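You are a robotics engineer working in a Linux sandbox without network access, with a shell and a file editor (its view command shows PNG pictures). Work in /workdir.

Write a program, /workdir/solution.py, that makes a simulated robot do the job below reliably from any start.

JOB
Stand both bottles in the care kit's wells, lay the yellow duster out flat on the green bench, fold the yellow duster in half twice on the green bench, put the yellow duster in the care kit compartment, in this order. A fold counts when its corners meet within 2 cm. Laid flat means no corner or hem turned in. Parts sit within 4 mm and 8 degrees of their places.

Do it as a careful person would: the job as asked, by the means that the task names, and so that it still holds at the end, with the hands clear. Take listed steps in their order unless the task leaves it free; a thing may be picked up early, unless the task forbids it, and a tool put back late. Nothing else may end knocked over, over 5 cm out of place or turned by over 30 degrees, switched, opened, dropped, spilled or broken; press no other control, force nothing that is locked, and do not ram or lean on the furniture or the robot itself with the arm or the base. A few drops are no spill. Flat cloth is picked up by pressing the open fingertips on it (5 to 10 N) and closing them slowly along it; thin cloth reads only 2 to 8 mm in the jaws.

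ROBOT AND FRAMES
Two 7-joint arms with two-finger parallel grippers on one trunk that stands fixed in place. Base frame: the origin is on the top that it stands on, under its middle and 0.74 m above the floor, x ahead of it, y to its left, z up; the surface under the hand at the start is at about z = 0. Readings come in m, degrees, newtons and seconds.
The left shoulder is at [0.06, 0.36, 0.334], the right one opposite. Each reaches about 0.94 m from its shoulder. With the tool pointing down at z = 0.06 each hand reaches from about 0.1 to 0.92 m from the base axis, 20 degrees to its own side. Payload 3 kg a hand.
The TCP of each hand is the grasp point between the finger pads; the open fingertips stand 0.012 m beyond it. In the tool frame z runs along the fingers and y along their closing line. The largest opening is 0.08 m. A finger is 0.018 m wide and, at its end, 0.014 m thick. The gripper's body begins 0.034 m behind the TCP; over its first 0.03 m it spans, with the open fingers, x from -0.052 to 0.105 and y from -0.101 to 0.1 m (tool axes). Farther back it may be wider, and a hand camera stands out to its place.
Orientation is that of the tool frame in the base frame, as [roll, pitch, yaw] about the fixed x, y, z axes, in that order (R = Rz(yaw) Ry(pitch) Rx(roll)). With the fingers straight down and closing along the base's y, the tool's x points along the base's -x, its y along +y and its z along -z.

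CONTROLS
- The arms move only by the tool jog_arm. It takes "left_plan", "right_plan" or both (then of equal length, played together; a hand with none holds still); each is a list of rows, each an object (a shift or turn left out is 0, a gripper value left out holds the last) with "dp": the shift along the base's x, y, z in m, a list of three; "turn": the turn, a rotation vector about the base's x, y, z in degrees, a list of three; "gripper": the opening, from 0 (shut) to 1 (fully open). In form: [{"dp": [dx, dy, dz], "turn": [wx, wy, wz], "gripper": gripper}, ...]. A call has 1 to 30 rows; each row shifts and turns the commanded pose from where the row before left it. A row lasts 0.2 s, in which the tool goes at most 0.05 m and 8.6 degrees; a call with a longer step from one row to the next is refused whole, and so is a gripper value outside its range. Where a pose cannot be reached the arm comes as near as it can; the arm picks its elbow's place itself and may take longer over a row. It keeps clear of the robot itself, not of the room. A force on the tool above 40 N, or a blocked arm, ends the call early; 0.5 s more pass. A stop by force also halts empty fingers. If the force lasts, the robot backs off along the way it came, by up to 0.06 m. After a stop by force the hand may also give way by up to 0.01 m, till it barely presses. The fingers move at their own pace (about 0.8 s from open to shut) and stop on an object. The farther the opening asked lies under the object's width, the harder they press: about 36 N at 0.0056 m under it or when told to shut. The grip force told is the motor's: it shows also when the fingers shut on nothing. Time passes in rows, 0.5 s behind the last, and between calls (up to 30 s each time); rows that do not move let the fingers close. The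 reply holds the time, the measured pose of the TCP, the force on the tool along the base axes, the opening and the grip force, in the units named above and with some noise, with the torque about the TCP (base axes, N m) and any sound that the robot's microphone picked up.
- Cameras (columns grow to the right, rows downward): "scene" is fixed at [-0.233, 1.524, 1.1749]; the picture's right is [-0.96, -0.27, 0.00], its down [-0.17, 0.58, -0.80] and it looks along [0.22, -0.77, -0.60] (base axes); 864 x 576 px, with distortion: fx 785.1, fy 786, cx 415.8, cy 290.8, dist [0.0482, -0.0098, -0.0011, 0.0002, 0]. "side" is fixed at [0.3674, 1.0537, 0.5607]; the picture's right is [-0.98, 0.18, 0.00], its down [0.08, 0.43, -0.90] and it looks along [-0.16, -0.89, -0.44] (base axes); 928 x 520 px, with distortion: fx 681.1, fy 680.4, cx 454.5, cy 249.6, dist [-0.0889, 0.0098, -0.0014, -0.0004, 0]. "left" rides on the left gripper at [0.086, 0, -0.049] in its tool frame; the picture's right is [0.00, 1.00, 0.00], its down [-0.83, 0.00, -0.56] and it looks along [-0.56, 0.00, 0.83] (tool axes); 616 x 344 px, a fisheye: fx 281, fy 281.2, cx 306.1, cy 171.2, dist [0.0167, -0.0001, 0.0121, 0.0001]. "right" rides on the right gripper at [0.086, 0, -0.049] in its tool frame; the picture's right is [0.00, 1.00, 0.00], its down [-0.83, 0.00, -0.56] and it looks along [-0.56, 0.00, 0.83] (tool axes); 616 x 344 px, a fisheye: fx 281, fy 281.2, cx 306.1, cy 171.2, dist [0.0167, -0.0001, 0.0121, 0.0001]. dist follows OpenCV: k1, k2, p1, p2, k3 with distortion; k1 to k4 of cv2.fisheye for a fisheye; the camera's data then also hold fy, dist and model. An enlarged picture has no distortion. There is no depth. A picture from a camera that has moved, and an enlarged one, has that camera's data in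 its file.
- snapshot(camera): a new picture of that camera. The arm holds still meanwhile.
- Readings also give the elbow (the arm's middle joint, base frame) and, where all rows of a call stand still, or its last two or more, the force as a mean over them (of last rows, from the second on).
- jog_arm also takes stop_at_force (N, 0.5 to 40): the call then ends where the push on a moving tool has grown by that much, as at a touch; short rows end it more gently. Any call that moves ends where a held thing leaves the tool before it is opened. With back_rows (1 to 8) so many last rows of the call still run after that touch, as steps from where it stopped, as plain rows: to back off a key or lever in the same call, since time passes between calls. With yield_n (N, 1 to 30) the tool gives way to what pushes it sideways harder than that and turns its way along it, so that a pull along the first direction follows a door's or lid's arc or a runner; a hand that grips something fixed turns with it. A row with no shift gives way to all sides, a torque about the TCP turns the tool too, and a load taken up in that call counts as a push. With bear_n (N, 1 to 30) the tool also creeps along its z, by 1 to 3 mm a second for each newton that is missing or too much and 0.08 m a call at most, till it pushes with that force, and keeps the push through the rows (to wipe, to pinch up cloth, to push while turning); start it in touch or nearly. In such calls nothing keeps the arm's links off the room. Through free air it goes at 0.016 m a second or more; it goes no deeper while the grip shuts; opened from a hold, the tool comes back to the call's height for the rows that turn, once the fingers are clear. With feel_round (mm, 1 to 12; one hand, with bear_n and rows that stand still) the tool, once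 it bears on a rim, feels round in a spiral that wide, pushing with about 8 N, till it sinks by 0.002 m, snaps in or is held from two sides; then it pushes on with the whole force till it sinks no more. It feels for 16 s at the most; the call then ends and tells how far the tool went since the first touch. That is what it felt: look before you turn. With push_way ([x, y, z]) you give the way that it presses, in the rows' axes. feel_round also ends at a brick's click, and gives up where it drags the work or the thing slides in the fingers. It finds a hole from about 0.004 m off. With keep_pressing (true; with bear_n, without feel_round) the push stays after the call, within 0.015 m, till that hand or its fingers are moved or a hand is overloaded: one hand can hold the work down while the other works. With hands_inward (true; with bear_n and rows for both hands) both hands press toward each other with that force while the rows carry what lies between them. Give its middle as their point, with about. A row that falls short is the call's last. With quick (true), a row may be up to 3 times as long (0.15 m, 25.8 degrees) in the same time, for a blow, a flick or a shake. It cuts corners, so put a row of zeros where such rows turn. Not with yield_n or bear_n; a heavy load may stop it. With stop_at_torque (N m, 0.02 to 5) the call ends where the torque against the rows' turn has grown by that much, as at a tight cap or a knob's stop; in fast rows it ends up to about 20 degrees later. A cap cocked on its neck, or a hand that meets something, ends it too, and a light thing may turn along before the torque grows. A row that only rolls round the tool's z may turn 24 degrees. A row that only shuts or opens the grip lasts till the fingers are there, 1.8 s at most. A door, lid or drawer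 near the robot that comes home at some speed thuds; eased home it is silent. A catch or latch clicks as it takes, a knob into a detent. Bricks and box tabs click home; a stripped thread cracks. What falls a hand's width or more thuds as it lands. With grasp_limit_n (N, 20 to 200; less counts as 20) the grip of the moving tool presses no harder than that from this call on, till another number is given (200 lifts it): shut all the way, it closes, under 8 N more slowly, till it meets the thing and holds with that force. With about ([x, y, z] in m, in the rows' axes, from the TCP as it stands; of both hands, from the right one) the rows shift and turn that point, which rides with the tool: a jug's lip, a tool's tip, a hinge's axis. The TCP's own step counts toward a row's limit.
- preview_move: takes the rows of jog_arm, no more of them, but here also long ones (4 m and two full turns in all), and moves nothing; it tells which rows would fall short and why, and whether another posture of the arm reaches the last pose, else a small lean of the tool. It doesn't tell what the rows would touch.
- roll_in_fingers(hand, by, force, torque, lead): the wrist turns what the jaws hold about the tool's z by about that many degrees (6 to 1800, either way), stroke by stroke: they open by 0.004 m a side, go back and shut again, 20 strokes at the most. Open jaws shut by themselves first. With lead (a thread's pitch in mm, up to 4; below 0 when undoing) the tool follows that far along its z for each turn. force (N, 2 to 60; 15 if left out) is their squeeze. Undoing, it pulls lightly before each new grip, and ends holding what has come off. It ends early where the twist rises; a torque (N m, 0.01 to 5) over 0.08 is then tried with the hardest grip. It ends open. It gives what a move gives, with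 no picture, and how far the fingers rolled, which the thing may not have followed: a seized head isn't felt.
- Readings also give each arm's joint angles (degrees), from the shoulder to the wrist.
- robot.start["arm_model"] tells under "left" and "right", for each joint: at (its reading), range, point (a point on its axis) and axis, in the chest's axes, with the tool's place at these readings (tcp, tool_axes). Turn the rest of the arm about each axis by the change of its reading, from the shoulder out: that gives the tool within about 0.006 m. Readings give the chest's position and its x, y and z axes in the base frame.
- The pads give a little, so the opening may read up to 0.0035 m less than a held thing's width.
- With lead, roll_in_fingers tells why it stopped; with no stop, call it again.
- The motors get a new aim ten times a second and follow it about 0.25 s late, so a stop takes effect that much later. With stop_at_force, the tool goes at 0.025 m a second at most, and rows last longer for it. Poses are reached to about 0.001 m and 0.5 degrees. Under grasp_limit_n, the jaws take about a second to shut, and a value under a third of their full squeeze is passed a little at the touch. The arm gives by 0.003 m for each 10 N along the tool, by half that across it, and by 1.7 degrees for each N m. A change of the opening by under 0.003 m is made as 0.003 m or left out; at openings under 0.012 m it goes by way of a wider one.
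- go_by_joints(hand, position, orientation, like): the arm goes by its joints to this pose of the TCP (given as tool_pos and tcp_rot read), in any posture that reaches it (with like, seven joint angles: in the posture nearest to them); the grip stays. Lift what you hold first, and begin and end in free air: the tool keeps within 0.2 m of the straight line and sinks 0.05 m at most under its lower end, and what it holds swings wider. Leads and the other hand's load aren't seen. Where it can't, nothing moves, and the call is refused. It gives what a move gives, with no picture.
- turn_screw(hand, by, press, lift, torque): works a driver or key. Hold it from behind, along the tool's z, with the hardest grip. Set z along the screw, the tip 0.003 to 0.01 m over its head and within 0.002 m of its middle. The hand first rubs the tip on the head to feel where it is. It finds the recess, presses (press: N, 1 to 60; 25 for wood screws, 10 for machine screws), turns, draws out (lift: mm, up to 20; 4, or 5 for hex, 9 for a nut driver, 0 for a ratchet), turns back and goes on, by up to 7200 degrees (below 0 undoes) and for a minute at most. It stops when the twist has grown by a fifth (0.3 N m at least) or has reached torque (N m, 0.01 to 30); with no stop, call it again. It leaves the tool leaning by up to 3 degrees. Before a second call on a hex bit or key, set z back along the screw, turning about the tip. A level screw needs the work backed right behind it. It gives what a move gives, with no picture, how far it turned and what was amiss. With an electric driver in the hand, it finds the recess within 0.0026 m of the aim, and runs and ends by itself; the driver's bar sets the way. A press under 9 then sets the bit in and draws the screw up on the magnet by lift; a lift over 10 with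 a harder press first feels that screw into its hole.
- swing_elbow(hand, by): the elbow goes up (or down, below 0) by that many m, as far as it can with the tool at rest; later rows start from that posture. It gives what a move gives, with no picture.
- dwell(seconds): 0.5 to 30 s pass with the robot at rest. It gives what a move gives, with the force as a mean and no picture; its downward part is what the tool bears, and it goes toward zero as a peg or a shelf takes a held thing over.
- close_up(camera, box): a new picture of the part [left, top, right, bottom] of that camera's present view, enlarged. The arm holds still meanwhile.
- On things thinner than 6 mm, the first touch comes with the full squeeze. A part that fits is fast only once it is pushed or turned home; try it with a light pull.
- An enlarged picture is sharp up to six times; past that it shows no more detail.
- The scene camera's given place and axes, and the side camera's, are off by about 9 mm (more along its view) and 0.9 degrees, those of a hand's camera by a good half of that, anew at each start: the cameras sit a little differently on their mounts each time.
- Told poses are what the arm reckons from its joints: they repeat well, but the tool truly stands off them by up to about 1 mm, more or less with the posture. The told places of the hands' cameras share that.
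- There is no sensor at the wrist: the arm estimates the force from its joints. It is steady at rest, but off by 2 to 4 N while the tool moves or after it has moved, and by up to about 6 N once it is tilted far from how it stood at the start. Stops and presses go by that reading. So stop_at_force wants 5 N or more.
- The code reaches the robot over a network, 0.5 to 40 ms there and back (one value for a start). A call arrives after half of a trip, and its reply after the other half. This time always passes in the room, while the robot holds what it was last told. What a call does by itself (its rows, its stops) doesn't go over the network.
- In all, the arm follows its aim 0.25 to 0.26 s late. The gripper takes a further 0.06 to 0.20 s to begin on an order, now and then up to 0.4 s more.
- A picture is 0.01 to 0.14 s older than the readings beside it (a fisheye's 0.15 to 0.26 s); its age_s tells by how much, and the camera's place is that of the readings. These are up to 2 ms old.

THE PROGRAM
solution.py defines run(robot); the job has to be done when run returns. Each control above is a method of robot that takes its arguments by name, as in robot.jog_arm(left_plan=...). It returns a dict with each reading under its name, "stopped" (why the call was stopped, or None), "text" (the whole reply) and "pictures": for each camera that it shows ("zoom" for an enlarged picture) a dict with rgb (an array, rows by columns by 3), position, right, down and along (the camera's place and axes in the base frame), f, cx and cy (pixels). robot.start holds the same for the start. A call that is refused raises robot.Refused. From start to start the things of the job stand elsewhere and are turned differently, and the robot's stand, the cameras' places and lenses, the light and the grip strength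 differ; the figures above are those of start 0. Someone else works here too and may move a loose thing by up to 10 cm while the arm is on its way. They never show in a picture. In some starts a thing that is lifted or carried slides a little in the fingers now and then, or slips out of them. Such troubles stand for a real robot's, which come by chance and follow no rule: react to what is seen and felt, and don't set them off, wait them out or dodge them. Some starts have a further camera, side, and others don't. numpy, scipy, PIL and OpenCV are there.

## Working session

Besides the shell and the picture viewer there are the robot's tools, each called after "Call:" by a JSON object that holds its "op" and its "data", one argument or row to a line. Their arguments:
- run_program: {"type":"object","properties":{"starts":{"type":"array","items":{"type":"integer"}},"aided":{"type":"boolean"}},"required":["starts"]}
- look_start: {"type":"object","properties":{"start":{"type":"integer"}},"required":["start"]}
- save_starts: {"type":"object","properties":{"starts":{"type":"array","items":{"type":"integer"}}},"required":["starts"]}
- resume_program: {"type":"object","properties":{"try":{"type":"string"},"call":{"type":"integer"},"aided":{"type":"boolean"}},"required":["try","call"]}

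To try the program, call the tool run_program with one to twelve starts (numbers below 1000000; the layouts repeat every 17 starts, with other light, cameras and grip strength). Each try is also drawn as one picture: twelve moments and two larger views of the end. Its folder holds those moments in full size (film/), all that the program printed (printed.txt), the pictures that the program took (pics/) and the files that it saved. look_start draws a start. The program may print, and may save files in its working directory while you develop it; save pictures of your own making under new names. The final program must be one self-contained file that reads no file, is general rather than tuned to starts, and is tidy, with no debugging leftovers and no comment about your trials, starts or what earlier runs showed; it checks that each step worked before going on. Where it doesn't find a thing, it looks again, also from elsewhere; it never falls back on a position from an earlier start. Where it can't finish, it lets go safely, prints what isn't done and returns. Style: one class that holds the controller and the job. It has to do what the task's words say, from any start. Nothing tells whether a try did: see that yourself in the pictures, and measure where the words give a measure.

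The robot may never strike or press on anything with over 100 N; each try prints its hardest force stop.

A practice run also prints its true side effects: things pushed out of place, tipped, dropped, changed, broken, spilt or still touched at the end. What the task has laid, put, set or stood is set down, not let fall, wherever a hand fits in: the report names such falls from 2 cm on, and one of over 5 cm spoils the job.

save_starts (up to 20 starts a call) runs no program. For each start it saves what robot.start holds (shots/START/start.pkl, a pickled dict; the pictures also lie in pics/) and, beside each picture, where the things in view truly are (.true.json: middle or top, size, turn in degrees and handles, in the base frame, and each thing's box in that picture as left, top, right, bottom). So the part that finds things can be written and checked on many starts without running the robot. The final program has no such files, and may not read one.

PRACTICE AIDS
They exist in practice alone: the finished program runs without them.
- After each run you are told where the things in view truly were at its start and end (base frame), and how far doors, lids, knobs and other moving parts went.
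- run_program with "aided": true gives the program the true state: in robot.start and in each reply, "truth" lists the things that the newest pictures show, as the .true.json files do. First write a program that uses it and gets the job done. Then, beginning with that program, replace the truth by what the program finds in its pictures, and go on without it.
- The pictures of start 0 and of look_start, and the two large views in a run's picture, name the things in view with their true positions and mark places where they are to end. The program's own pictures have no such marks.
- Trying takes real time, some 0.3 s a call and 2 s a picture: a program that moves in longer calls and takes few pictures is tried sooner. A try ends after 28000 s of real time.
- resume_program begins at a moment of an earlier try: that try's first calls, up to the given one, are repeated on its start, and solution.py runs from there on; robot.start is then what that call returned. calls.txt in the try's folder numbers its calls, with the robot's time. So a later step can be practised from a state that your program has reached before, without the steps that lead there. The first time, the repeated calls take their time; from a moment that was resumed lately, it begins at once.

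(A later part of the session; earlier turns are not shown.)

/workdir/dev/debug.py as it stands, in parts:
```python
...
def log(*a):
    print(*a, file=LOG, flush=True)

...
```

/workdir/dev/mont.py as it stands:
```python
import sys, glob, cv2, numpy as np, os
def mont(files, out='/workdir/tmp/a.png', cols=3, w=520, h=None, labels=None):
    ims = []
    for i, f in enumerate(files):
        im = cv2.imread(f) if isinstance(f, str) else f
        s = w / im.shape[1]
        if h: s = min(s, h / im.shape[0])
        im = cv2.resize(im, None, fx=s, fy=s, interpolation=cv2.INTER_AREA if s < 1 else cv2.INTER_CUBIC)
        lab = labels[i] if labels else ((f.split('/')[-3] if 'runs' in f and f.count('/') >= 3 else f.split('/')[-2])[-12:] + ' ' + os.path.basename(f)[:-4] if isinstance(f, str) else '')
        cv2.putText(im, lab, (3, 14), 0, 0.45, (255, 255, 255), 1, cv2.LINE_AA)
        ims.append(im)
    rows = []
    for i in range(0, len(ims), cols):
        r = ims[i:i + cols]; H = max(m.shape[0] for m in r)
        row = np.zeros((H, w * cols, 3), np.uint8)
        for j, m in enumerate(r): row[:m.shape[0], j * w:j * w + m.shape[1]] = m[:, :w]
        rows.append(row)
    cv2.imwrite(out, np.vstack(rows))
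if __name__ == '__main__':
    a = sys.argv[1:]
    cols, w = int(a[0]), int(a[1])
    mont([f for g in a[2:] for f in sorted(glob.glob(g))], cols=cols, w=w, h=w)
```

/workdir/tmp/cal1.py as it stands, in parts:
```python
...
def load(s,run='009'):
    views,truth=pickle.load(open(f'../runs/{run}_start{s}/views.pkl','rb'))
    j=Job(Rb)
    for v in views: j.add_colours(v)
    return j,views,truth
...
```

```bash
cd /workdir; python3 dev/mont.py 7 270 'runs/011_start1/n*.jpg' 'runs/011_start2/n*.jpg' 'runs/011_start4/n*.jpg' 'runs/011_start5/n*.jpg' 'runs/011_start6/n*.jpg' 'runs/011_start9/n*.jpg' 'runs/011_start14/n*.jpg' 'runs/011_start15/n*.jpg'; ls runs/011_start1
```

```text
calls.txt
film
film.png
log.txt
n01.jpg
n01.pkl
n02.jpg
n02.pkl
n03.jpg
n03.pkl
n04.jpg
n04.pkl
n05.jpg
n05.pkl
pics
printed.txt
solution.py
```

View /workdir/tmp/a.png

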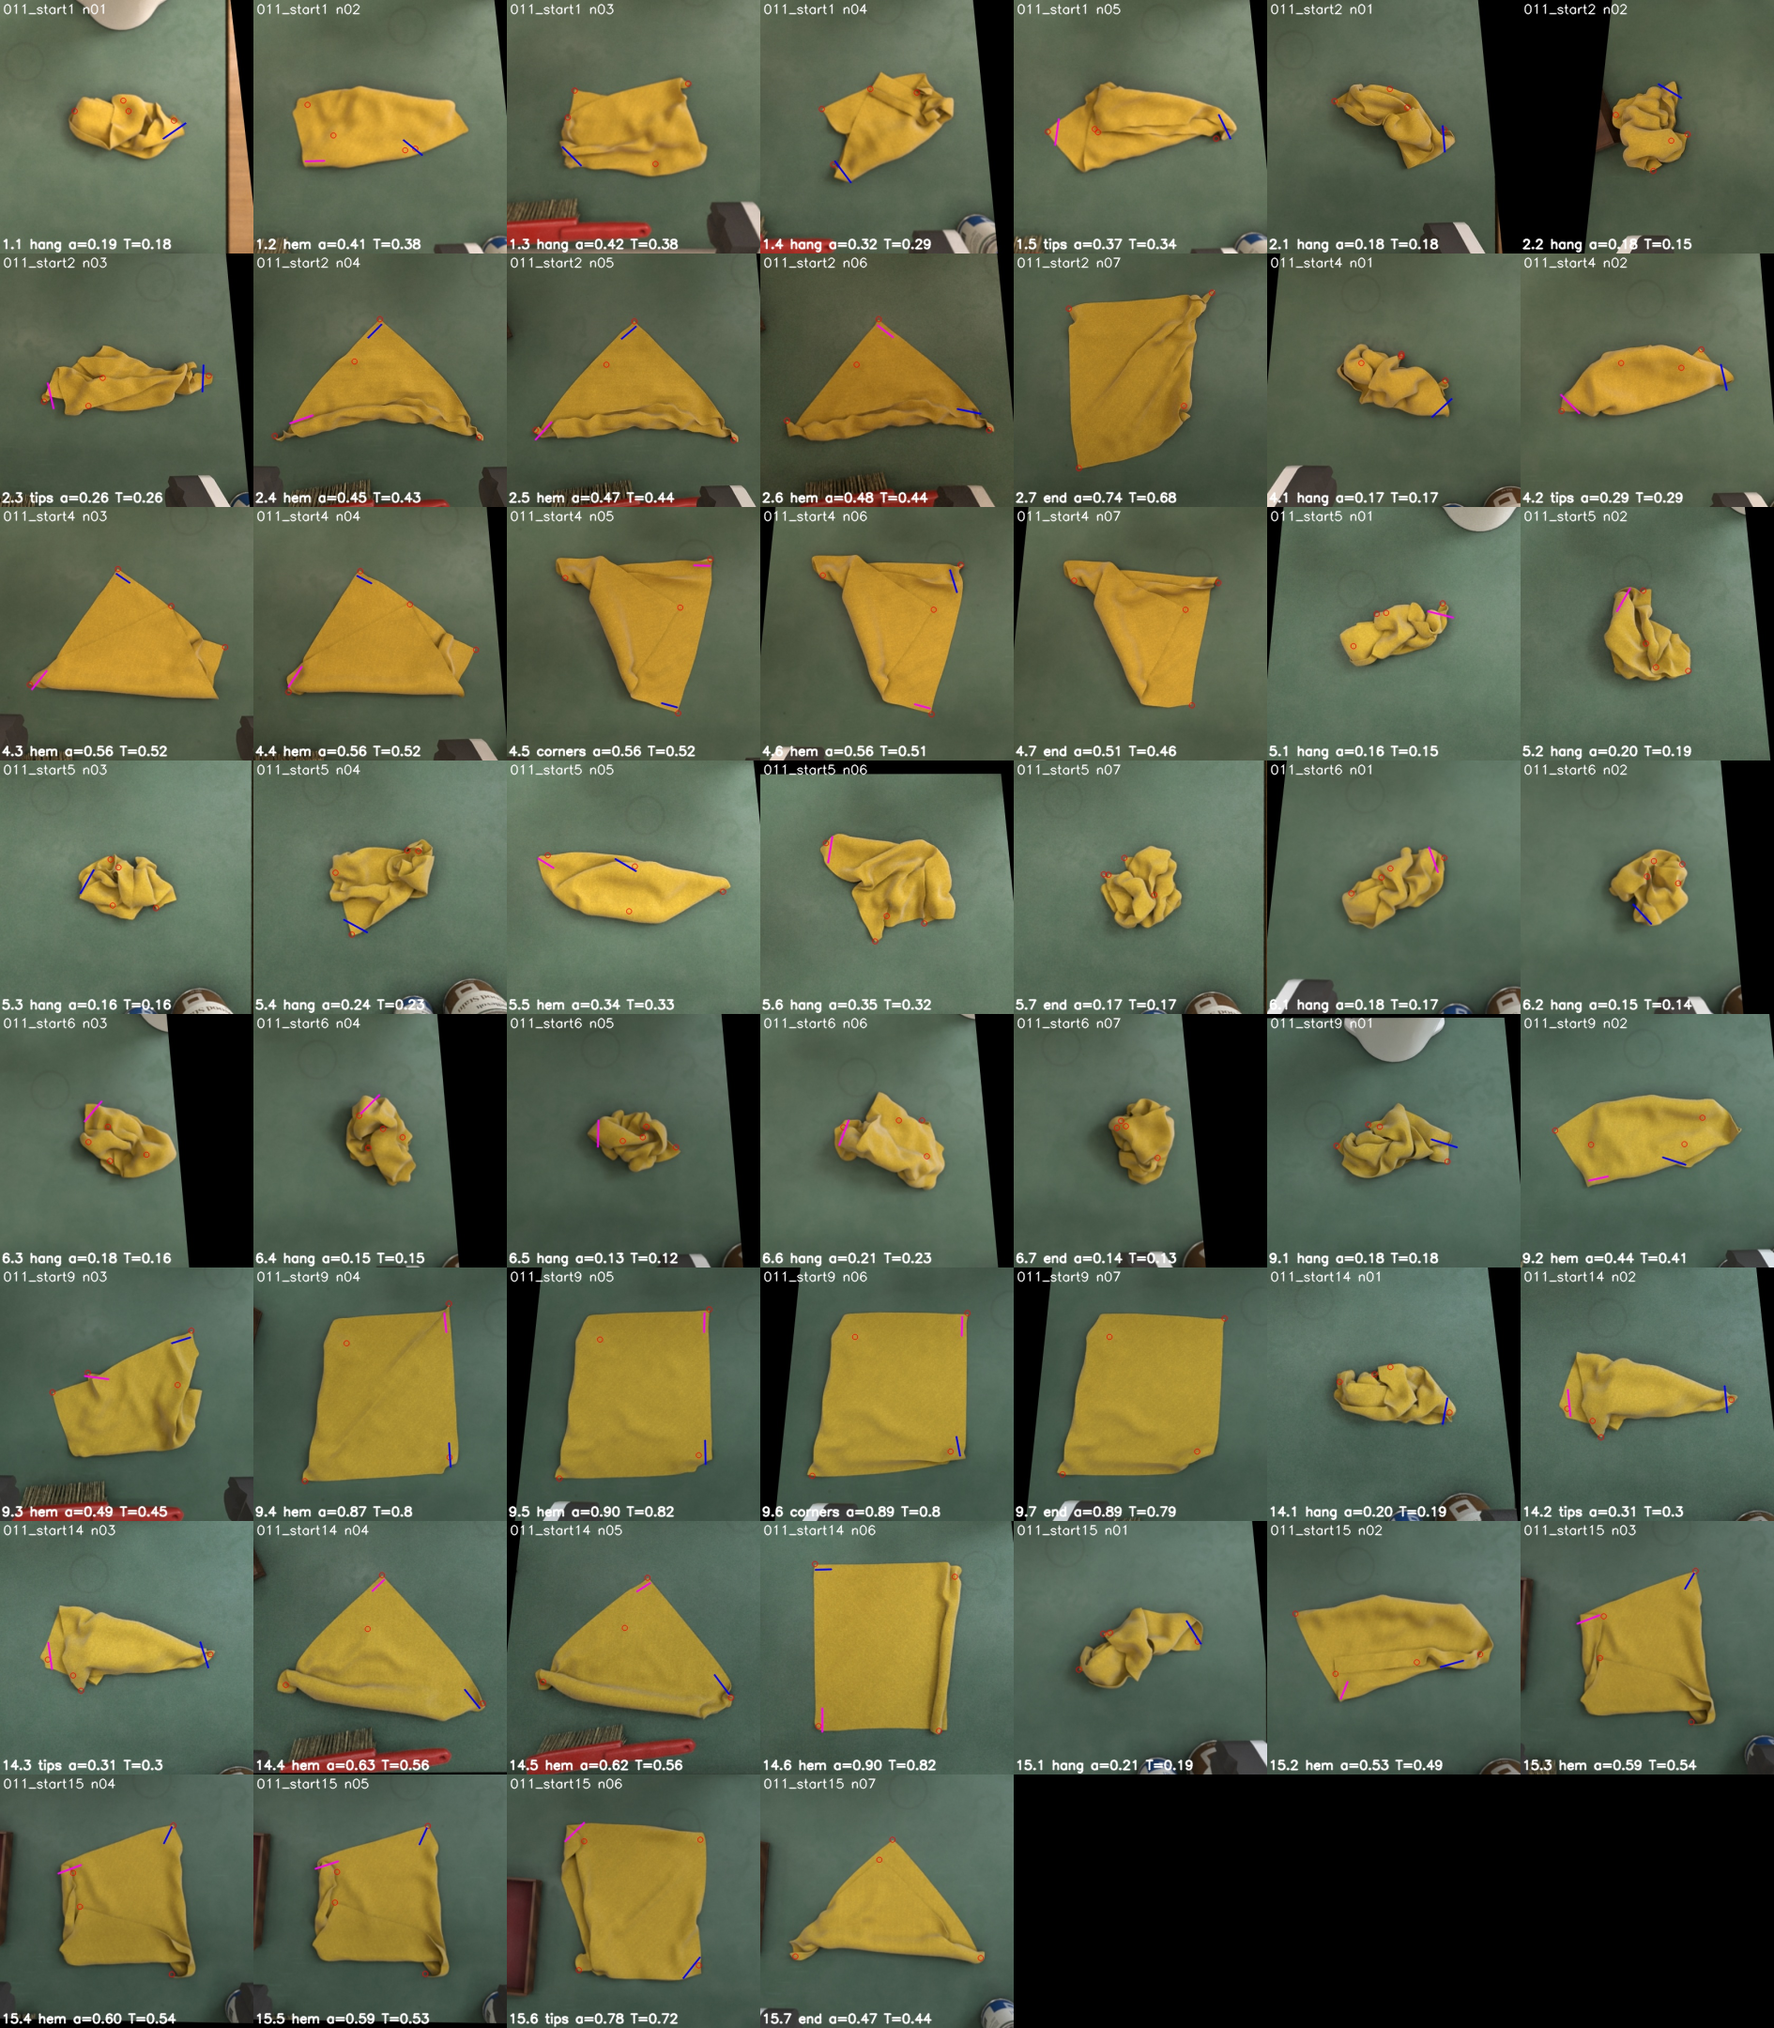

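```bash
cd /workdir; cat > dev/lg.py <<'E'
import sys,re,glob
pat=sys.argv[2] if len(sys.argv)>2 else 'RES|!!'
for f in sorted(glob.glob(sys.argv[1]+'/log.txt')):
    print('===',f.split('/')[1])
    for l in open(f):
        if 'changed by as much' in l: continue
        if re.search(pat,l):
            l=l.rstrip().replace('; the commanded pose is now the measured one','').replace(' (the readings are from after the stop)','').replace('out of reach, approached as far as the arm can','OOR').replace('the force on the tool passed its limit at','F>').replace('array','').replace('stopped in ','')
            l=re.sub(r'\s+',' ',l)
            print(l[:int(sys.argv[3]) if len(sys.argv)>3 else 220])
E
python3 dev/lg.py 'runs/011_start*' 'RES pinch|touch' | grep -v "^touch {'left': [^,]*}$" | cut -c1-170 | sed -e 's/np.float64//g' | head -120
```

```text
=== 011_start0
=== 011_start1
RES pinch {'left': (0.0022, ([ 0.323, 0.462, 34.684, 20. , 0.05 ]))}
touch {'right': (0.0048), 'left': (0.0045)}
RES pinch {'right': (0.0032, ([0.449, 0.001, 1.533, 0. , 0.036])), 'left': (0.0029, ([ 0.423, 0.187, -38.562, -4. , 0.045]))}
RES pinch {'left': (0.0038, ([ 0.511, -0.059, -45.039, 0. , 0.05 ]))}
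RES pinch {'left': (0.0128, ([ 0.509, 0.098, -54.125, 0. , 0.05 ]))}
touch {'right': (0.0017), 'left': (0.0028)}
RES pinch {'right': (0.0019, ([ 0.397, -0.023, 82.046, 0. , 0.05 ])), 'left': (0.0048, ([ 0.386, 0.295, -64.348, 8. , 0.05 ]))}
=== 011_start11
=== 011_start14
RES pinch {'left': (0.0024, ([ 0.453, 0.476, 79.422, 0. , 0.05 ]))}
touch {'right': (0.0035), 'left': (0.0001)}
RES pinch {'right': (0.0003, ([ 0.403, 0.155, 96.401, 0. , 0.05 ])), 'left': (0.0031, ([ 0.396, 0.452, -84.911, -4. , 0.05 ]))}
touch {'right': (0.0031), 'left': (0.0002)}
RES pinch {'right': (0.007, ([ 0.398, 0.154, 97.241, 0. , 0.05 ])), 'left': (0.0029, ([ 0.397, 0.446, -73.021, 8. , 0.05 ]))}
touch {'right': (0.0029), 'left': (0.002)}
RES pinch {'right': (0.0002, ([ 0.372, 0.009, 42.883, 0. , 0.03 ])), 'left': (0.0031, ([ 0.588, 0.187, -51.481, 0. , 0.045]))}
touch {'right': (0.003), 'left': (0.002)}
RES pinch {'right': (0.0026, ([ 0.383, 0.036, 30.682, 0. , 0.03 ])), 'left': (0.0037, ([ 0.567, 0.184, -52.553, 0. , 0.045]))}
=== 011_start15
RES pinch {'left': (0.0021, ([ 0.402, 0.472, -58.283, 0. , 0.05 ]))}
touch {'right': (0.003), 'left': (0.003)}
RES pinch {'right': (0.0022, ([ 0.477, 0.206, 67.97 , 0. , 0.034])), 'left': (0.0027, ([ 0.427, 0.41 , 15.284, 0. , 0.045]))}
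touch {'left': (0.0029), 'right': (0.003)}
RES pinch {'left': (0.0, ([ 0.347, 0.261, 59.996, 36. , 0.034])), 'right': (0.0034, ([ 0.419, 0.069, 21.261, 0. , 0.045]))}
touch {'left': (0.0026), 'right': (0.0022)}
RES pinch {'left': (0.0, ([ 0.348, 0.257, 63.765, 36. , 0.034])), 'right': (0.0041, ([ 0.412, 0.071, 20.011, 0. , 0.045]))}
touch {'left': (0.0027), 'right': (0.0021)}
RES pinch {'left': (0.0018, ([ 0.347, 0.253, 66.965, 44. , 0.034])), 'right': (0.0034, ([ 0.401, 0.071, 18.058, 0. , 0.045]))}
touch {'right': (0.0024), 'left': (0.0019)}
RES pinch {'right': (0.0029, ([ 0.251, 0.025, 44.456, 0. , 0.05 ])), 'left': (0.0029, ([ 0.508, 0.247, 51.414, 0. , 0.05 ]))}
=== 011_start2
RES pinch {'left': (0.0032, ([ 0.41 , 0.512, 94.894, 0. , 0.05 ]))}
RES pinch {'left': (0.0046, ([ 0.275, -0.138, -31.615, 0. , 0.05 ]))}
touch {'right': (0.002), 'left': (0.0004)}
RES pinch {'right': (0.0037, ([ 0.457, 0.029, 103.369, 0. , 0.05 ])), 'left': (0.003, ([ 0.424, 0.317, 87.16 , 0. , 0.05 ]))}
touch {'left': (0.0023), 'right': (0.0045)}
RES pinch {'left': (0.0, ([ 0.361, 0.007, 44.746, 0. , 0.036])), 'right': (0.0037, ([ 0.529, -0.131, 19.079, 0. , 0.045]))}
touch {'left': (0.0019), 'right': (0.0022)}
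RES pinch {'left': (0.0, ([ 0.363, -0.005, 40.519, 0. , 0.036])), 'right': (0.0037, ([ 0.549, -0.166, 47.699, 0. , 0.045]))}
touch {'right': (0.0022), 'left': (0.0034)}
RES pinch {'right': (0.0018, ([ 0.375, 0.001, -37.711, 0. , 0.036])), 'left': (0.0039, ([ 0.526, 0.16 , -12.397, 0. , 0.045]))}
=== 011_start3
touch {'right': (0.0038)}
RES pinch {'right': (0.0038, ([ 0.327, 0.333, 80.771, 0. , 0.05 ]))}
=== 011_start4
RES pinch {'left': (0.0107, ([ 0.457, 0.28 , 42.904, 0. , 0.05 ]))}
touch {'right': (0.0024), 'left': (0.0004)}
RES pinch {'right': (0.0036, ([ 0.44 , -0.017, -45.557, 0. , 0.05 ])), 'left': (0.0034, ([ 0.389, 0.274, -76.789, 8. , 0.05 ]))}
touch {'left': (0.0023), 'right': (0.0033)}
RES pinch {'left': (0.0, ([ 0.36 , -0. , -33.718, 0. , 0.03 ])), 'right': (0.0024, ([ 0.553, -0.158, 52.172, 0. , 0.045]))}
touch {'left': (0.0022), 'right': (0.0038)}
RES pinch {'left': (0.0024, ([ 0.361, -0.018, -25.924, 0. , 0.03 ])), 'right': (0.0029, ([ 0.545, -0.148, 56.208, 0. , 0.045]))}
touch {'left': (0.0021), 'right': (0.0032)}
RES pinch {'left': (0.0, ([ 0.519, 0.077, -16.939, 0. , 0.03 ])), 'right': (0.003, ([ 0.254, 0.139, -0.974, 0. , 0.03 ]))}
touch {'right': (0.0027), 'left': (0.0029)}
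RES pinch {'right': (0.0, ([ 0.517, 0.083, -14.358, 0. , 0.03 ])), 'left': (0.0034, ([ 0.28 , 0.142, -72.606, 12. , 0.045]))}
=== 011_start5
touch {'right': (0.0041)}
RES pinch {'right': (0.0043, ([ 0.289, 0.287, -13.81 , 0. , 0.05 ]))}
touch {'right': (0.0036)}
RES pinch {'right': (0.0047, ([ 0.291, 0.109, 60.153, 0. , 0.05 ]))}
RES pinch {'left': (0.007, ([ 0.405, 0.198, 60.67 , 0. , 0.05 ]))}
RES pinch {'left': (0.002, ([ 0.507, 0.192, -27.988, 0. , 0.05 ]))}
touch {'right': (0.002), 'left': (0.0054)}
RES pinch {'right': (0.0023, ([ 0.334, -0.063, 146.824, -8. , 0.034])), 'left': (0.0025, ([ 0.337, 0.088, -31.21 , -8. , 0.045]))}
touch {'right': (0.002)}
RES pinch {'right': (0.0034, ([ 0.252, -0.028, 80.297, 0. , 0.05 ]))}
=== 011_start6
touch {'right': (0.0022)}
RES pinch {'right': (0.0032, ([ 0.368, 0.256, 110.45 , 0. , 0.05 ]))}
RES pinch {'left': (0.0049, ([ 0.478, 0.205, -46.475, 0. , 0.05 ]))}
touch {'right': (0.0016)}
RES pinch {'right': (0.0025, ([ 0.284, 0.207, 49.721, 0. , 0.05 ]))}
touch {'right': (0.0061)}
RES pinch {'right': (0.0029, ([ 0.328, 0.226, 45.147, 0. , 0.05 ]))}
touch {'right': (0.0022)}
RES pinch {'right': (0.0043, ([ 0.404, 0.121, 88.169, 0. , 0.05 ]))}
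touch {'right': (0.0013)}
RES pinch {'right': (0.0043, ([ 0.349, 0.101, 69.168, 0. , 0.05 ]))}
=== 011_start7
touch {'right': (0.0025)}
RES pinch {'right': (0.0059, ([ 0.306, 0.376, 110.575, -12. , 0.05 ]))}
=== 011_start9
RES pinch {'left': (0.0031, ([ 0.288, 0.455, -16.856, 32. , 0.05 ]))}
touch {'right': (0.0033), 'left': (0.004)}
RES pinch {'right': (0.004, ([ 0.49 , 0.141, 12.625, 28. , 0.036])), 'left': (0.0019, ([ 0.457, 0.284, -18.277, -16. , 0.045]))}
touch {'left': (0.0027), 'right': (0.0033)}
RES pinch {'left': (0.0015, ([ 0.377, 0.145, 16.455, -12. , 0.036])), 'right': (0.0025, ([ 0.448, -0.015, -7.856, 16. , 0.045]))}
touch {'right': (0.0028), 'left': (0.0024)}
RES pinch {'right': (0.0, ([ 0.253, 0.116, 95.569, 0. , 0.036])), 'left': (0.0034, ([ 0.503, 0.124, -87.171, 0. , 0.045]))}
touch {'right': (0.0025), 'left': (0.0024)}
RES pinch {'right': (0.0, ([ 0.261, 0.127, 88.856, -4. , 0.036])), 'left': (0.0112, ([ 0.507, 0.129, -89.021, 0. , 0.045]))}
touch {'right': (0.0025), 'left': (0.0026)}
RES pinch {'right': (0.0, ([ 0.275, 0.135, 89.674, -16. , 0.036])), 'left': (0.0037, ([ 0.502, 0.128, -79.284, 12. , 0.036]))}
```

```bash
cd /workdir; python3 dev/lg.py 'runs/011_start0' '.' 260 | tail -24; python3 dev/lg.py 'runs/011_start9' '.' 200 | sed -n '/note 4/,/note 6/p'
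```

```text
kit [ 0.361 -0.443 7.756] 0.35538244 aside [0.033 0.012]
 #19 jog_arm rt=55 t=23.4 | r2 [0.4664, -0.4782, 0.1325] F=[0.7, -0.5, -1.2] o=0.0196 g=36.5
 #20 jog_arm rt=59 t=25.6 | r7 [0.4668, -0.4783, 0.0995] F=[3.6, 1.1, 0.3] o=0.0196 g=35.7
RES first yellow oil bottle 0.0005000000000000004 [ 0.466 -0.477 0.132 20. -20. 0. 0. ]
 #21 jog_arm rt=61 t=27.2 | r4 [0.4505, -0.4848, 0.1459] F=[0.2, 0.4, -2.3] o=0.0396 g=0.1
 #22 close_up rt=62 t=None
RES check yellow oil bottle [0. 0.]
 #23 jog_arm rt=65 t=30.1 | l10 [0.6096, 0.3156, 0.1511] F=[2.5, 0.2, 2.1] o=0.0799 g=0.1 | r10 [0.3793, -0.4004, 0.3397] F=[2.3, 1.4, -0.4] o=0.0795 g=0.0
 #24 close_up rt=68 t=None
 #25 jog_arm rt=73 t=34.2 | l17 [0.3816, 0.4007, 0.3395] F=[0.7, 0.0, -2.6] o=0.0799 g=0.1 | r17 [0.5797, 0.2141, 0.2815] F=[0.4, 1.1, -1.6] o=0.0795 g=0.0
 #26 close_up rt=75 t=None
 #27 jog_arm rt=80 t=38.3 | l17 [0.5962, 0.391, 0.1509] F=[-1.2, 1.5, 1.4] o=0.0799 g=0.1 | r17 [0.3801, -0.4004, 0.3394] F=[2.6, -1.1, -1.1] o=0.0795 g=0.0
 #28 close_up rt=83 t=None
 #29 jog_arm rt=86 t=40.4 | l7 [0.5606, 0.3968, 0.1516] F=[0.7, 2.5, 1.3] o=0.0799 g=0.1 | r7 [0.3802, -0.4001, 0.3395] F=[2.8, -0.8, -0.2] o=0.0795 g=0.0
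 #30 close_up rt=88 t=None
 #31 jog_arm rt=91 t=42.2 | l5 [0.5565, 0.4276, 0.1516] F=[1.0, 0.7, 0.8] o=0.0799 g=0.0 | r5 [0.3801, -0.4003, 0.3394] F=[2.9, -0.9, -0.2] o=0.0795 g=0.1
 #32 close_up rt=93 t=None
 #33 jog_arm rt=95 t=43.9 | l5 [0.5596, 0.4469, 0.1515] F=[-0.1, -0.2, 1.2] o=0.0799 g=0.0 | r5 [0.3801, -0.4004, 0.3394] F=[2.9, -0.9, -0.2] o=0.0795 g=0.0
 #34 close_up rt=98 t=None
 #35 jog_arm rt=100 t=45.3 | l4 [0.5723, 0.4333, 0.1085] F=[-1.5, -1.0, 0.2] o=0.0599 g=0.0
 #36 jog_arm rt=102 t=46.8 | l3 [0.5734, 0.4339, 0.1082] F=[-1.6, -0.2, -0.6] o=0.0 g=25.8
 #37 jog_arm rt=105 t=48.7 | l4 [0.5496, 0.4423, 0.1522] F=[0.3, 0.5, 0.7] o=0.0596 g=0.0
 #38 jog_arm rt=108 t=50.5 | l19 [0.5017, 0.4297, 0.2036] F=[-0.3, 0.3, 1.3] o=0.0795 g=0.1 | r19 [0.4444, -0.1643, 0.3297] F=[-1.4, 0.1, -0.2] o=0.0795 g=0.1
 !! None ['left hand OOR: row 6 (row 6: joint 6, 7 at its end (1 is at the shoulder); short by 0.013 m and 2.0 degrees)'] q=[18.1, 12.0, -39.2, 126.6, -145.2, -32.5, 118.6] [-46.1, -27.3, 59.5, 130.2, 35.9, 83.5, 11.9]
RES note 4 hem 0.874 0.8 call 70 rt 448
 #71 jog_arm rt=455 t=144.5 | l17 [0.503, 0.1253, 0.0716] F=[0.7, -0.2, 0.0] o=0.045 g=0.1 | r17 [0.2512, 0.1172, 0.0726] F=[0.5, -1.6, 2.7] o=0.036 g=0.0
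 #72 jog_arm rt=458 t=145.5 | l2 [0.5034, 0.1251, 0.0237] F=[0.5, 0.2, 1.2] o=0.045 g=0.0 | r2 [0.2513, 0.1169, 0.024] F=[-0.6, -1.1, 1.1] o=0.036 g=0.0
 #73 jog_arm rt=464 t=146.9 | r4 [0.2516, 0.1171, 0.0148] F=[1.5, 0.5, 2.3] o=0.036 g=0.0
 #74 jog_arm rt=470 t=148.4 | l4 [0.5043, 0.1252, 0.0144] F=[0.7, -0.6, 1.8] o=0.045 g=0.0
touch {'right': np.float64(0.0028), 'left': np.float64(0.0024)}
 #75 jog_arm rt=521 t=160.3 | l6 [0.5026, 0.1237, 0.0144] F=[-0.9, 0.6, 6.0] o=0.0065 g=3.7 | r6 [0.2526, 0.1163, 0.015] F=[0.0, 0.5, 4.3] o=0.0 g=18.8
 #76 jog_arm rt=529 t=161.8 | l2 [0.5024, 0.1244, 0.034] F=[0.7, -0.6, 0.1] o=0.0034 g=26.2 | r2 [0.2523, 0.1156, 0.0353] F=[1.1, -0.7, -0.2] o=0.0 g=19.6
RES pinch {'right': (0.0, ([ 0.253, 0.116, 95.569, 0. , 0.036])), 'left': (0.0034, ([ 0.503, 0.124, -87.171, 0. , 0.045]))}
 #77 jog_arm rt=536 t=163.6 | l4 [0.5025, 0.1247, 0.0996] F=[1.1, -0.7, 0.2] o=0.0403 g=0.0 | r4 [0.2521, 0.1156, 0.0998] F=[0.4, 0.9, -0.4] o=0.04 g=0.1
 #78 jog_arm rt=546 t=170.4 | l30 [0.4169, 0.1208, 0.3775] F=[0.4, -2.3, 0.2] o=0.08 g=0.1 | r30 [0.3797, -0.3995, 0.3406] F=[-0.9, 0.1, 2.2] o=0.08 g=0.0
 #79 jog_arm rt=548 t=171.1 | l1 [0.4168, 0.121, 0.3775] F=[0.5, -2.3, 0.2] o=0.08 g=0.0 | r1 [0.3797, -0.3995, 0.3406] F=[-1.0, 0.0, 2.4] o=0.08 g=0.0
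 #80 close_up rt=550 t=None
 truth [[0.556, -0.147, 0.001], [0.293, -0.07, 0.001], [0.236, 0.137, 0.001], [0.512, 0.117, 0.004]] open 0.82 top 0.019 sides [0.274 0.215 0.277 0.268]
 option 0.03 2.13 False [0.248 0.113] [ 0.261 -0.08 ]
 option 0.55 1.23 False [0.261 0.127] [0.507 0.129]
RES note 5 hem 0.904 0.82 call 80 rt 550
 #81 jog_arm rt=557 t=175.8 | l17 [0.5066, 0.1306, 0.0713] F=[0.9, -0.3, -0.2] o=0.045 g=0.1 | r17 [0.2606, 0.1286, 0.0727] F=[-0.1, -0.1, 1.6] o=0.0363 g=0.1
 #82 jog_arm rt=558 t=176.8 | l2 [0.5063, 0.1301, 0.024] F=[1.0, 0.1, 0.3] o=0.045 g=0.0 | r2 [0.2609, 0.1287, 0.025] F=[-0.1, 0.0, 2.8] o=0.0363 g=0.0
 #83 jog_arm rt=562 t=178.2 | r4 [0.2609, 0.1291, 0.015] F=[-0.2, 0.0, 1.3] o=0.0363 g=0.1
 #84 jog_arm rt=567 t=179.7 | l4 [0.507, 0.1301, 0.0144] F=[0.1, 0.0, 2.1] o=0.045 g=0.0
touch {'right': np.float64(0.0025), 'left': np.float64(0.0024)}
 #85 jog_arm rt=578 t=183.1 | l6 [0.5064, 0.1289, 0.0143] F=[-0.4, -0.2, 5.9] o=0.0112 g=23.4 | r6 [0.2617, 0.1273, 0.0147] F=[0.2, 0.5, 3.9] o=0.0 g=20.6
 #86 jog_arm rt=581 t=184.0 | l2 [0.5055, 0.1291, 0.0345] F=[1.5, 0.3, -0.7] o=0.0112 g=23.5 | r2 [0.2612, 0.1268, 0.0342] F=[0.5, -1.1, -0.2] o=0.0 g=20.4
RES pinch {'right': (0.0, ([ 0.261, 0.127, 88.856, -4. , 0.036])), 'left': (0.0112, ([ 0.507, 0.129, -89.021, 0. , 0.045]))}
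 #87 jog_arm rt=587 t=185.8 | l4 [0.5062, 0.1295, 0.0995] F=[0.9, -0.6, 0.3] o=0.0403 g=0.2 | r4 [0.2611, 0.1269, 0.1002] F=[0.2, 0.5, -0.7] o=0.04 g=0.0
 #88 jog_arm rt=591 t=189.8 | l17 [0.4242, 0.1279, 0.378] F=[0.9, 0.0, 0.0] o=0.08 g=0.0 | r17 [0.38, -0.4008, 0.3406] F=[-0.5, 2.8, 0.3] o=0.08 g=0.1
 #89 close_up rt=593 t=None
 truth [[0.558, -0.148, 0.001], [0.295, -0.067, 0.001], [0.25, 0.146, 0.001], [0.512, 0.114, 0.014]] open 0.8 top 0.022 sides [0.275 0.218 0.264 0.266]
 option -0.73 2.9 False [ 0.258 -0.068] [0.264 0.132]
 option -0.27 0.16 False [0.52 0.117] [ 0.543 -0.145]
 option 0.17 1.71 False [0.26 0.121] [ 0.266 -0.075]
 option 0.56 2.22 True [0.275 0.135] [0.502 0.128]
RES note 6 corners 0.887 0.8 call 89 rt 594
```

```bash
cd /workdir; grep -n -A22 'def pinch' dev/base3.py | head -50; grep -n 'bear_n' dev/base*.py runs/00*/solution.py | cut -c1-200 | head; tail -32 runs/008_start13/solution.py
```

```text
72:    def pinch(self, hands, mode='bear', force=7, wait=3, rows=5, z=0.012):
73-        if mode == 'bear':
74-            plans = {}
75-            for h in hands:
76-                o = self.s[h + '_opening'] / 0.08
77-                plans[h + '_plan'] = [{}] * wait + [{'gripper': float(max(0, min(1, o * (1 - (i + 1) / rows))))} for i in range(rows)]
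78-            self.jog(**plans, bear_n=force)
79-        else:
80-            self.path({**{h: ([*self.cmd[h][0][:2], z],) for h in hands}, 'rows': 2})
81-            plans = {}
82-            for h in hands:
83-                o = self.s[h + '_opening'] / 0.08
84-                plans[h + '_plan'] = [{'dp': [0, 0, 0.0003], 'gripper': float(max(0, min(1, o * (1 - (i + 1) / rows))))} for i in range(rows)] + [{}]
85-            self.jog(**plans)
86-        if self.s['stopped']:
87-            self.path({h: (self.cmd[h][0] + [0, 0, 0.001], None, 0.0) for h in hands}, {'rows': 3})
88-    def snap(self, cam):
89-        r = self.robot.snapshot(camera=cam)
90-        self.tr(r)
91-        return r['pictures'][cam]
92-    def zoom(self, cam, box):
93-        r = self.robot.close_up(camera=cam, box=box)
94-        self.tr(r)
--
122:def pinch2(b, spec, w, layers=1, press=0.0018):
123-    """spec[h] = (still finger's inner face xy, unit vector toward the moving finger, rot)"""
124-    z = {h: tipz(r) + 0.0016 * layers + 0.0005 - press for h, (p, u, r) in spec.items()}
125-    b.path({h: (v3(p + u * w / 2, 0.09), r, w / 0.08) for h, (p, u, r) in spec.items()},
126-           {**{h: (v3(p + u * w / 2, z[h] + 0.007),) for h, (p, u, r) in spec.items()}, 'step': 0.025}, {'rows': 1},
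127-           {**{h: (v3(p + u * w / 2, z[h]),) for h, (p, u, r) in spec.items()}, 'step': 0.002})
128-    slide(b, spec, w, 0.0, z)
129-def unpinch(b, dirs, w, layers=1, press=0.001):
130-    spec = {h: (b.cmd[h][0][:2], u, None) for h, u in dirs.items()}
131-    z = {h: tipz(b.cmd[h][1]) + 0.0016 * layers + 0.0005 - press for h in dirs}
132-    b.path({**{h: (v3(spec[h][0], z[h]),) for h in dirs}, 'step': 0.002})
133-    slide(b, spec, 0.003, w, z)
134-    b.path({h: (b.cmd[h][0] + [0, 0, 0.08],) for h in dirs})
135-def edge(b, far):
136-    C = b.C[:, :2]
137-    idx = np.argsort(C[:, 0])[2:] if far else np.argsort(C[:, 0])[:2]
138-    l, r = sorted(idx, key=lambda i: -C[i, 1])
139-    e = unit(C[l] - C[r]); n = np.array([e[1], -e[0]])
140-    return C[l], C[r], e, (-n if far else n), np.degrees(np.arctan2(n[1], n[0]))
dev/base1.py:55:        return self.jog(**plans, bear_n=force)
dev/base2.py:42:                if self.s['stopped'] or np.linalg.norm(p - self.pos(h)) > 0.008 or 'bear_n' in kw:
dev/base2.py:78:            self.jog(**plans, bear_n=force)
dev/base3.py:44:                if self.s['stopped'] or np.linalg.norm(p - self.pos(h)) > 0.008 or 'bear_n' in kw or p[2] > 0.05:
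dev/base3.py:78:            self.jog(**plans, bear_n=force)
runs/003_start0/solution.py:55:        return self.jog(**plans, bear_n=force)
runs/003_start10/solution.py:55:        return self.jog(**plans, bear_n=force)
runs/003_start13/solution.py:55:        return self.jog(**plans, bear_n=force)
runs/003_start5/solution.py:55:        return self.jog(**plans, bear_n=force)
runs/004_start0/solution.py:43:                if self.s['stopped'] or np.linalg.norm(p - self.pos(h)) > 0.008 or 'bear_n' in kw:
def trial(b, h, g, pitch, w, press, rate, sym, yaw=0):
    r = down(yaw, pitch); g = np.array(g)
    u = r.apply([0, 1, 0])[:2]
    z = tipz(r) + 0.002 - press
    b.path({h: (v3(g, 0.035), r, w / 0.08)}, {h: (v3(g, z + 0.006),)}, {'rows': 1}, {h: (v3(g, z),), 'step': 0.002})
    f0 = b.s[h + '_wrist_force'][2]; z0 = b.pos(h)[2]; st0 = bool(b.s['stopped'])
    n = max(1, int(round(w / rate)))
    t0 = b.s['clock']
    b.path(*[{h: (v3(g - (0 if sym else u * w / 2 * k / n), z), None, w / 0.08 * (1 - k / n))} for k in range(1, n + 1)], {'rows': 1})
    st = bool(b.s['stopped']); o1 = b.s[h + '_opening']
    if st: b.path({h: (None, None, 0.0)}, {'rows': 1})
    f1 = b.s[h + '_wrist_force'][2]; t1 = b.s['clock']
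    p = b.cmd[h][0].copy()
    b.path({h: (v3(p, 0.035),)})
    log(f"RES {h} {g} pitch={pitch} w={w} press={press} rate={rate} sym={sym} | z={z0:.4f} F={f0} st0={st0} stop={st} o1={o1} F1={f1} dt={t1-t0:.1f} -> o={b.s[h+'_opening']} g={b.s[h+'_finger_force']}")
    held = b.s[h + '_opening'] > 0.001
    if held:
        b.path({h: (v3(p, z + 0.006),)}, {h: (v3(p, z),), 'step': 0.002}, *[{h: (v3(p + (0 if sym else u * w / 2 * k / 5), z), None, (w + 0.006) / 0.08 * k / 5)} for k in range(1, 6)], {'rows': 1})
        log('   open stop', bool(b.s['stopped']))
        b.path({h: (v3(b.pos(h), 0.035), None, w / 0.08)})

def run(robot):
    b = Base(robot)
    b.path({L: ([0.42, 0.32, 0.25], down(0)), R: ([0.36, 0.0, 0.1], down(0))})
    for a in [(0, 0.04, 0.002, 0.008, True), (0, 0.03, 0.002, 0.004, True), (0, 0.02, 0.002, 0.004, True), (0, 0.03, 0.002, 0.004, False),
              (0, 0.03, 0.001, 0.004, True), (0, 0.03, 0.003, 0.03, True), (15, 0.03, 0.002, 0.004, True), (15, 0.03, 0.002, 0.004, False), (30, 0.03, 0.002, 0.004, True)]:
        trial(b, R, [0.36, 0.0], *a)
    b.path({R: ([0.36, 0.0, 0.1],)}, {R: ([0.42, -0.3, 0.3], down(0)), L: ([0.33, 0.13, 0.15], down(0, 10))})
    for a in [(0, 0.03, 0.002, 0.004, True), (0, 0.03, 0.002, 0.004, False), (15, 0.03, 0.002, 0.004, True), (15, 0.03, 0.001, 0.004, True), (0, 0.02, 0.002, 0.004, True)]:
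        trial(b, L, [0.32, 0.13], *a)
    b.path({L: ([0.33, 0.13, 0.12],)})
    look(b)
```

```bash
cd /workdir; python3 - <<'E'
import pickle
s=pickle.load(open('shots/0/start.pkl','rb'))
import json
print(json.dumps(s['arm_model']['left'])[:1800])
print(json.dumps(s['arm_model']['right'])[:1800])
print(s.keys())
E
```

```text
{"at": [21.49, 3.76, 6.22, 120.98, -0.49, 55.3, 28.04], "range": [[-164.0, 164.0], [-99.0, 99.0], [-164.0, 164.0], [6.0, 174.0], [-164.0, 164.0], [-33.0, 179.0], [-209.0, 119.0]], "point": [[0.06, 0.36, 0.0], [0.06, 0.36, 0.0], [0.0793, 0.3524, 0.3154], [0.1521, 0.3141, 0.31], [0.4727, 0.1446, 0.1592], [0.4727, 0.1446, 0.1592], [0.5505, 0.1034, 0.0521]], "axis": [[0.0, 0.0, -1.0], [0.3664, 0.9305, 0.0], [-0.061, 0.024, -0.9979], [0.4647, 0.8854, -0.0071], [-0.726, 0.3856, 0.5694], [0.469, 0.8832, -0.0001], [0.0001, 0.0, 1.0]], "slides": [false, false, false, false, false, false, false], "tcp": [0.5504, 0.1034, -0.0479], "tool_axes": [[-1.0, -0.0011, 0.0001], [-0.0011, 1.0, 0.0], [-0.0001, 0.0, -1.0]]}
{"at": [-0.47, -16.19, 0.28, 142.95, 0.09, 53.21, -0.3], "range": [[-164.0, 164.0], [-99.0, 99.0], [-164.0, 164.0], [6.0, 174.0], [-164.0, 164.0], [-33.0, 179.0], [-209.0, 119.0]], "point": [[0.06, -0.36, 0.0], [0.06, -0.36, 0.0], [-0.0281, -0.3593, 0.3035], [0.0511, -0.3595, 0.3265], [0.4081, -0.361, 0.1628], [0.4081, -0.361, 0.1628], [0.4962, -0.3614, 0.0558]], "axis": [[0.0, 0.0, 1.0], [0.0083, 1.0, 0.0], [-0.2789, 0.0023, 0.9603], [0.0035, 1.0, -0.0014], [0.8011, -0.0037, -0.5985], [0.0044, 1.0, -0.0002], [0.0005, -0.0002, -1.0]], "slides": [false, false, false, false, false, false, false], "tcp": [0.4962, -0.3614, -0.0442], "tool_axes": [[-1.0, -0.0009, -0.0005], [-0.0009, 1.0, -0.0002], [0.0005, -0.0002, -1.0]]}
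dict_keys(['stopped', 'text', 'clock', 'left_tool_pos', 'left_tcp_rot', 'left_wrist_force', 'left_torque', 'left_opening', 'left_finger_force', 'left_joint angles', 'left_elbow', 'right_tool_pos', 'right_tcp_rot', 'right_wrist_force', 'right_torque', 'right_opening', 'right_finger_force', 'right_joint angles', 'right_elbow', 'chest position', 'chest axes', 'pictures', 'arm_model'])
```

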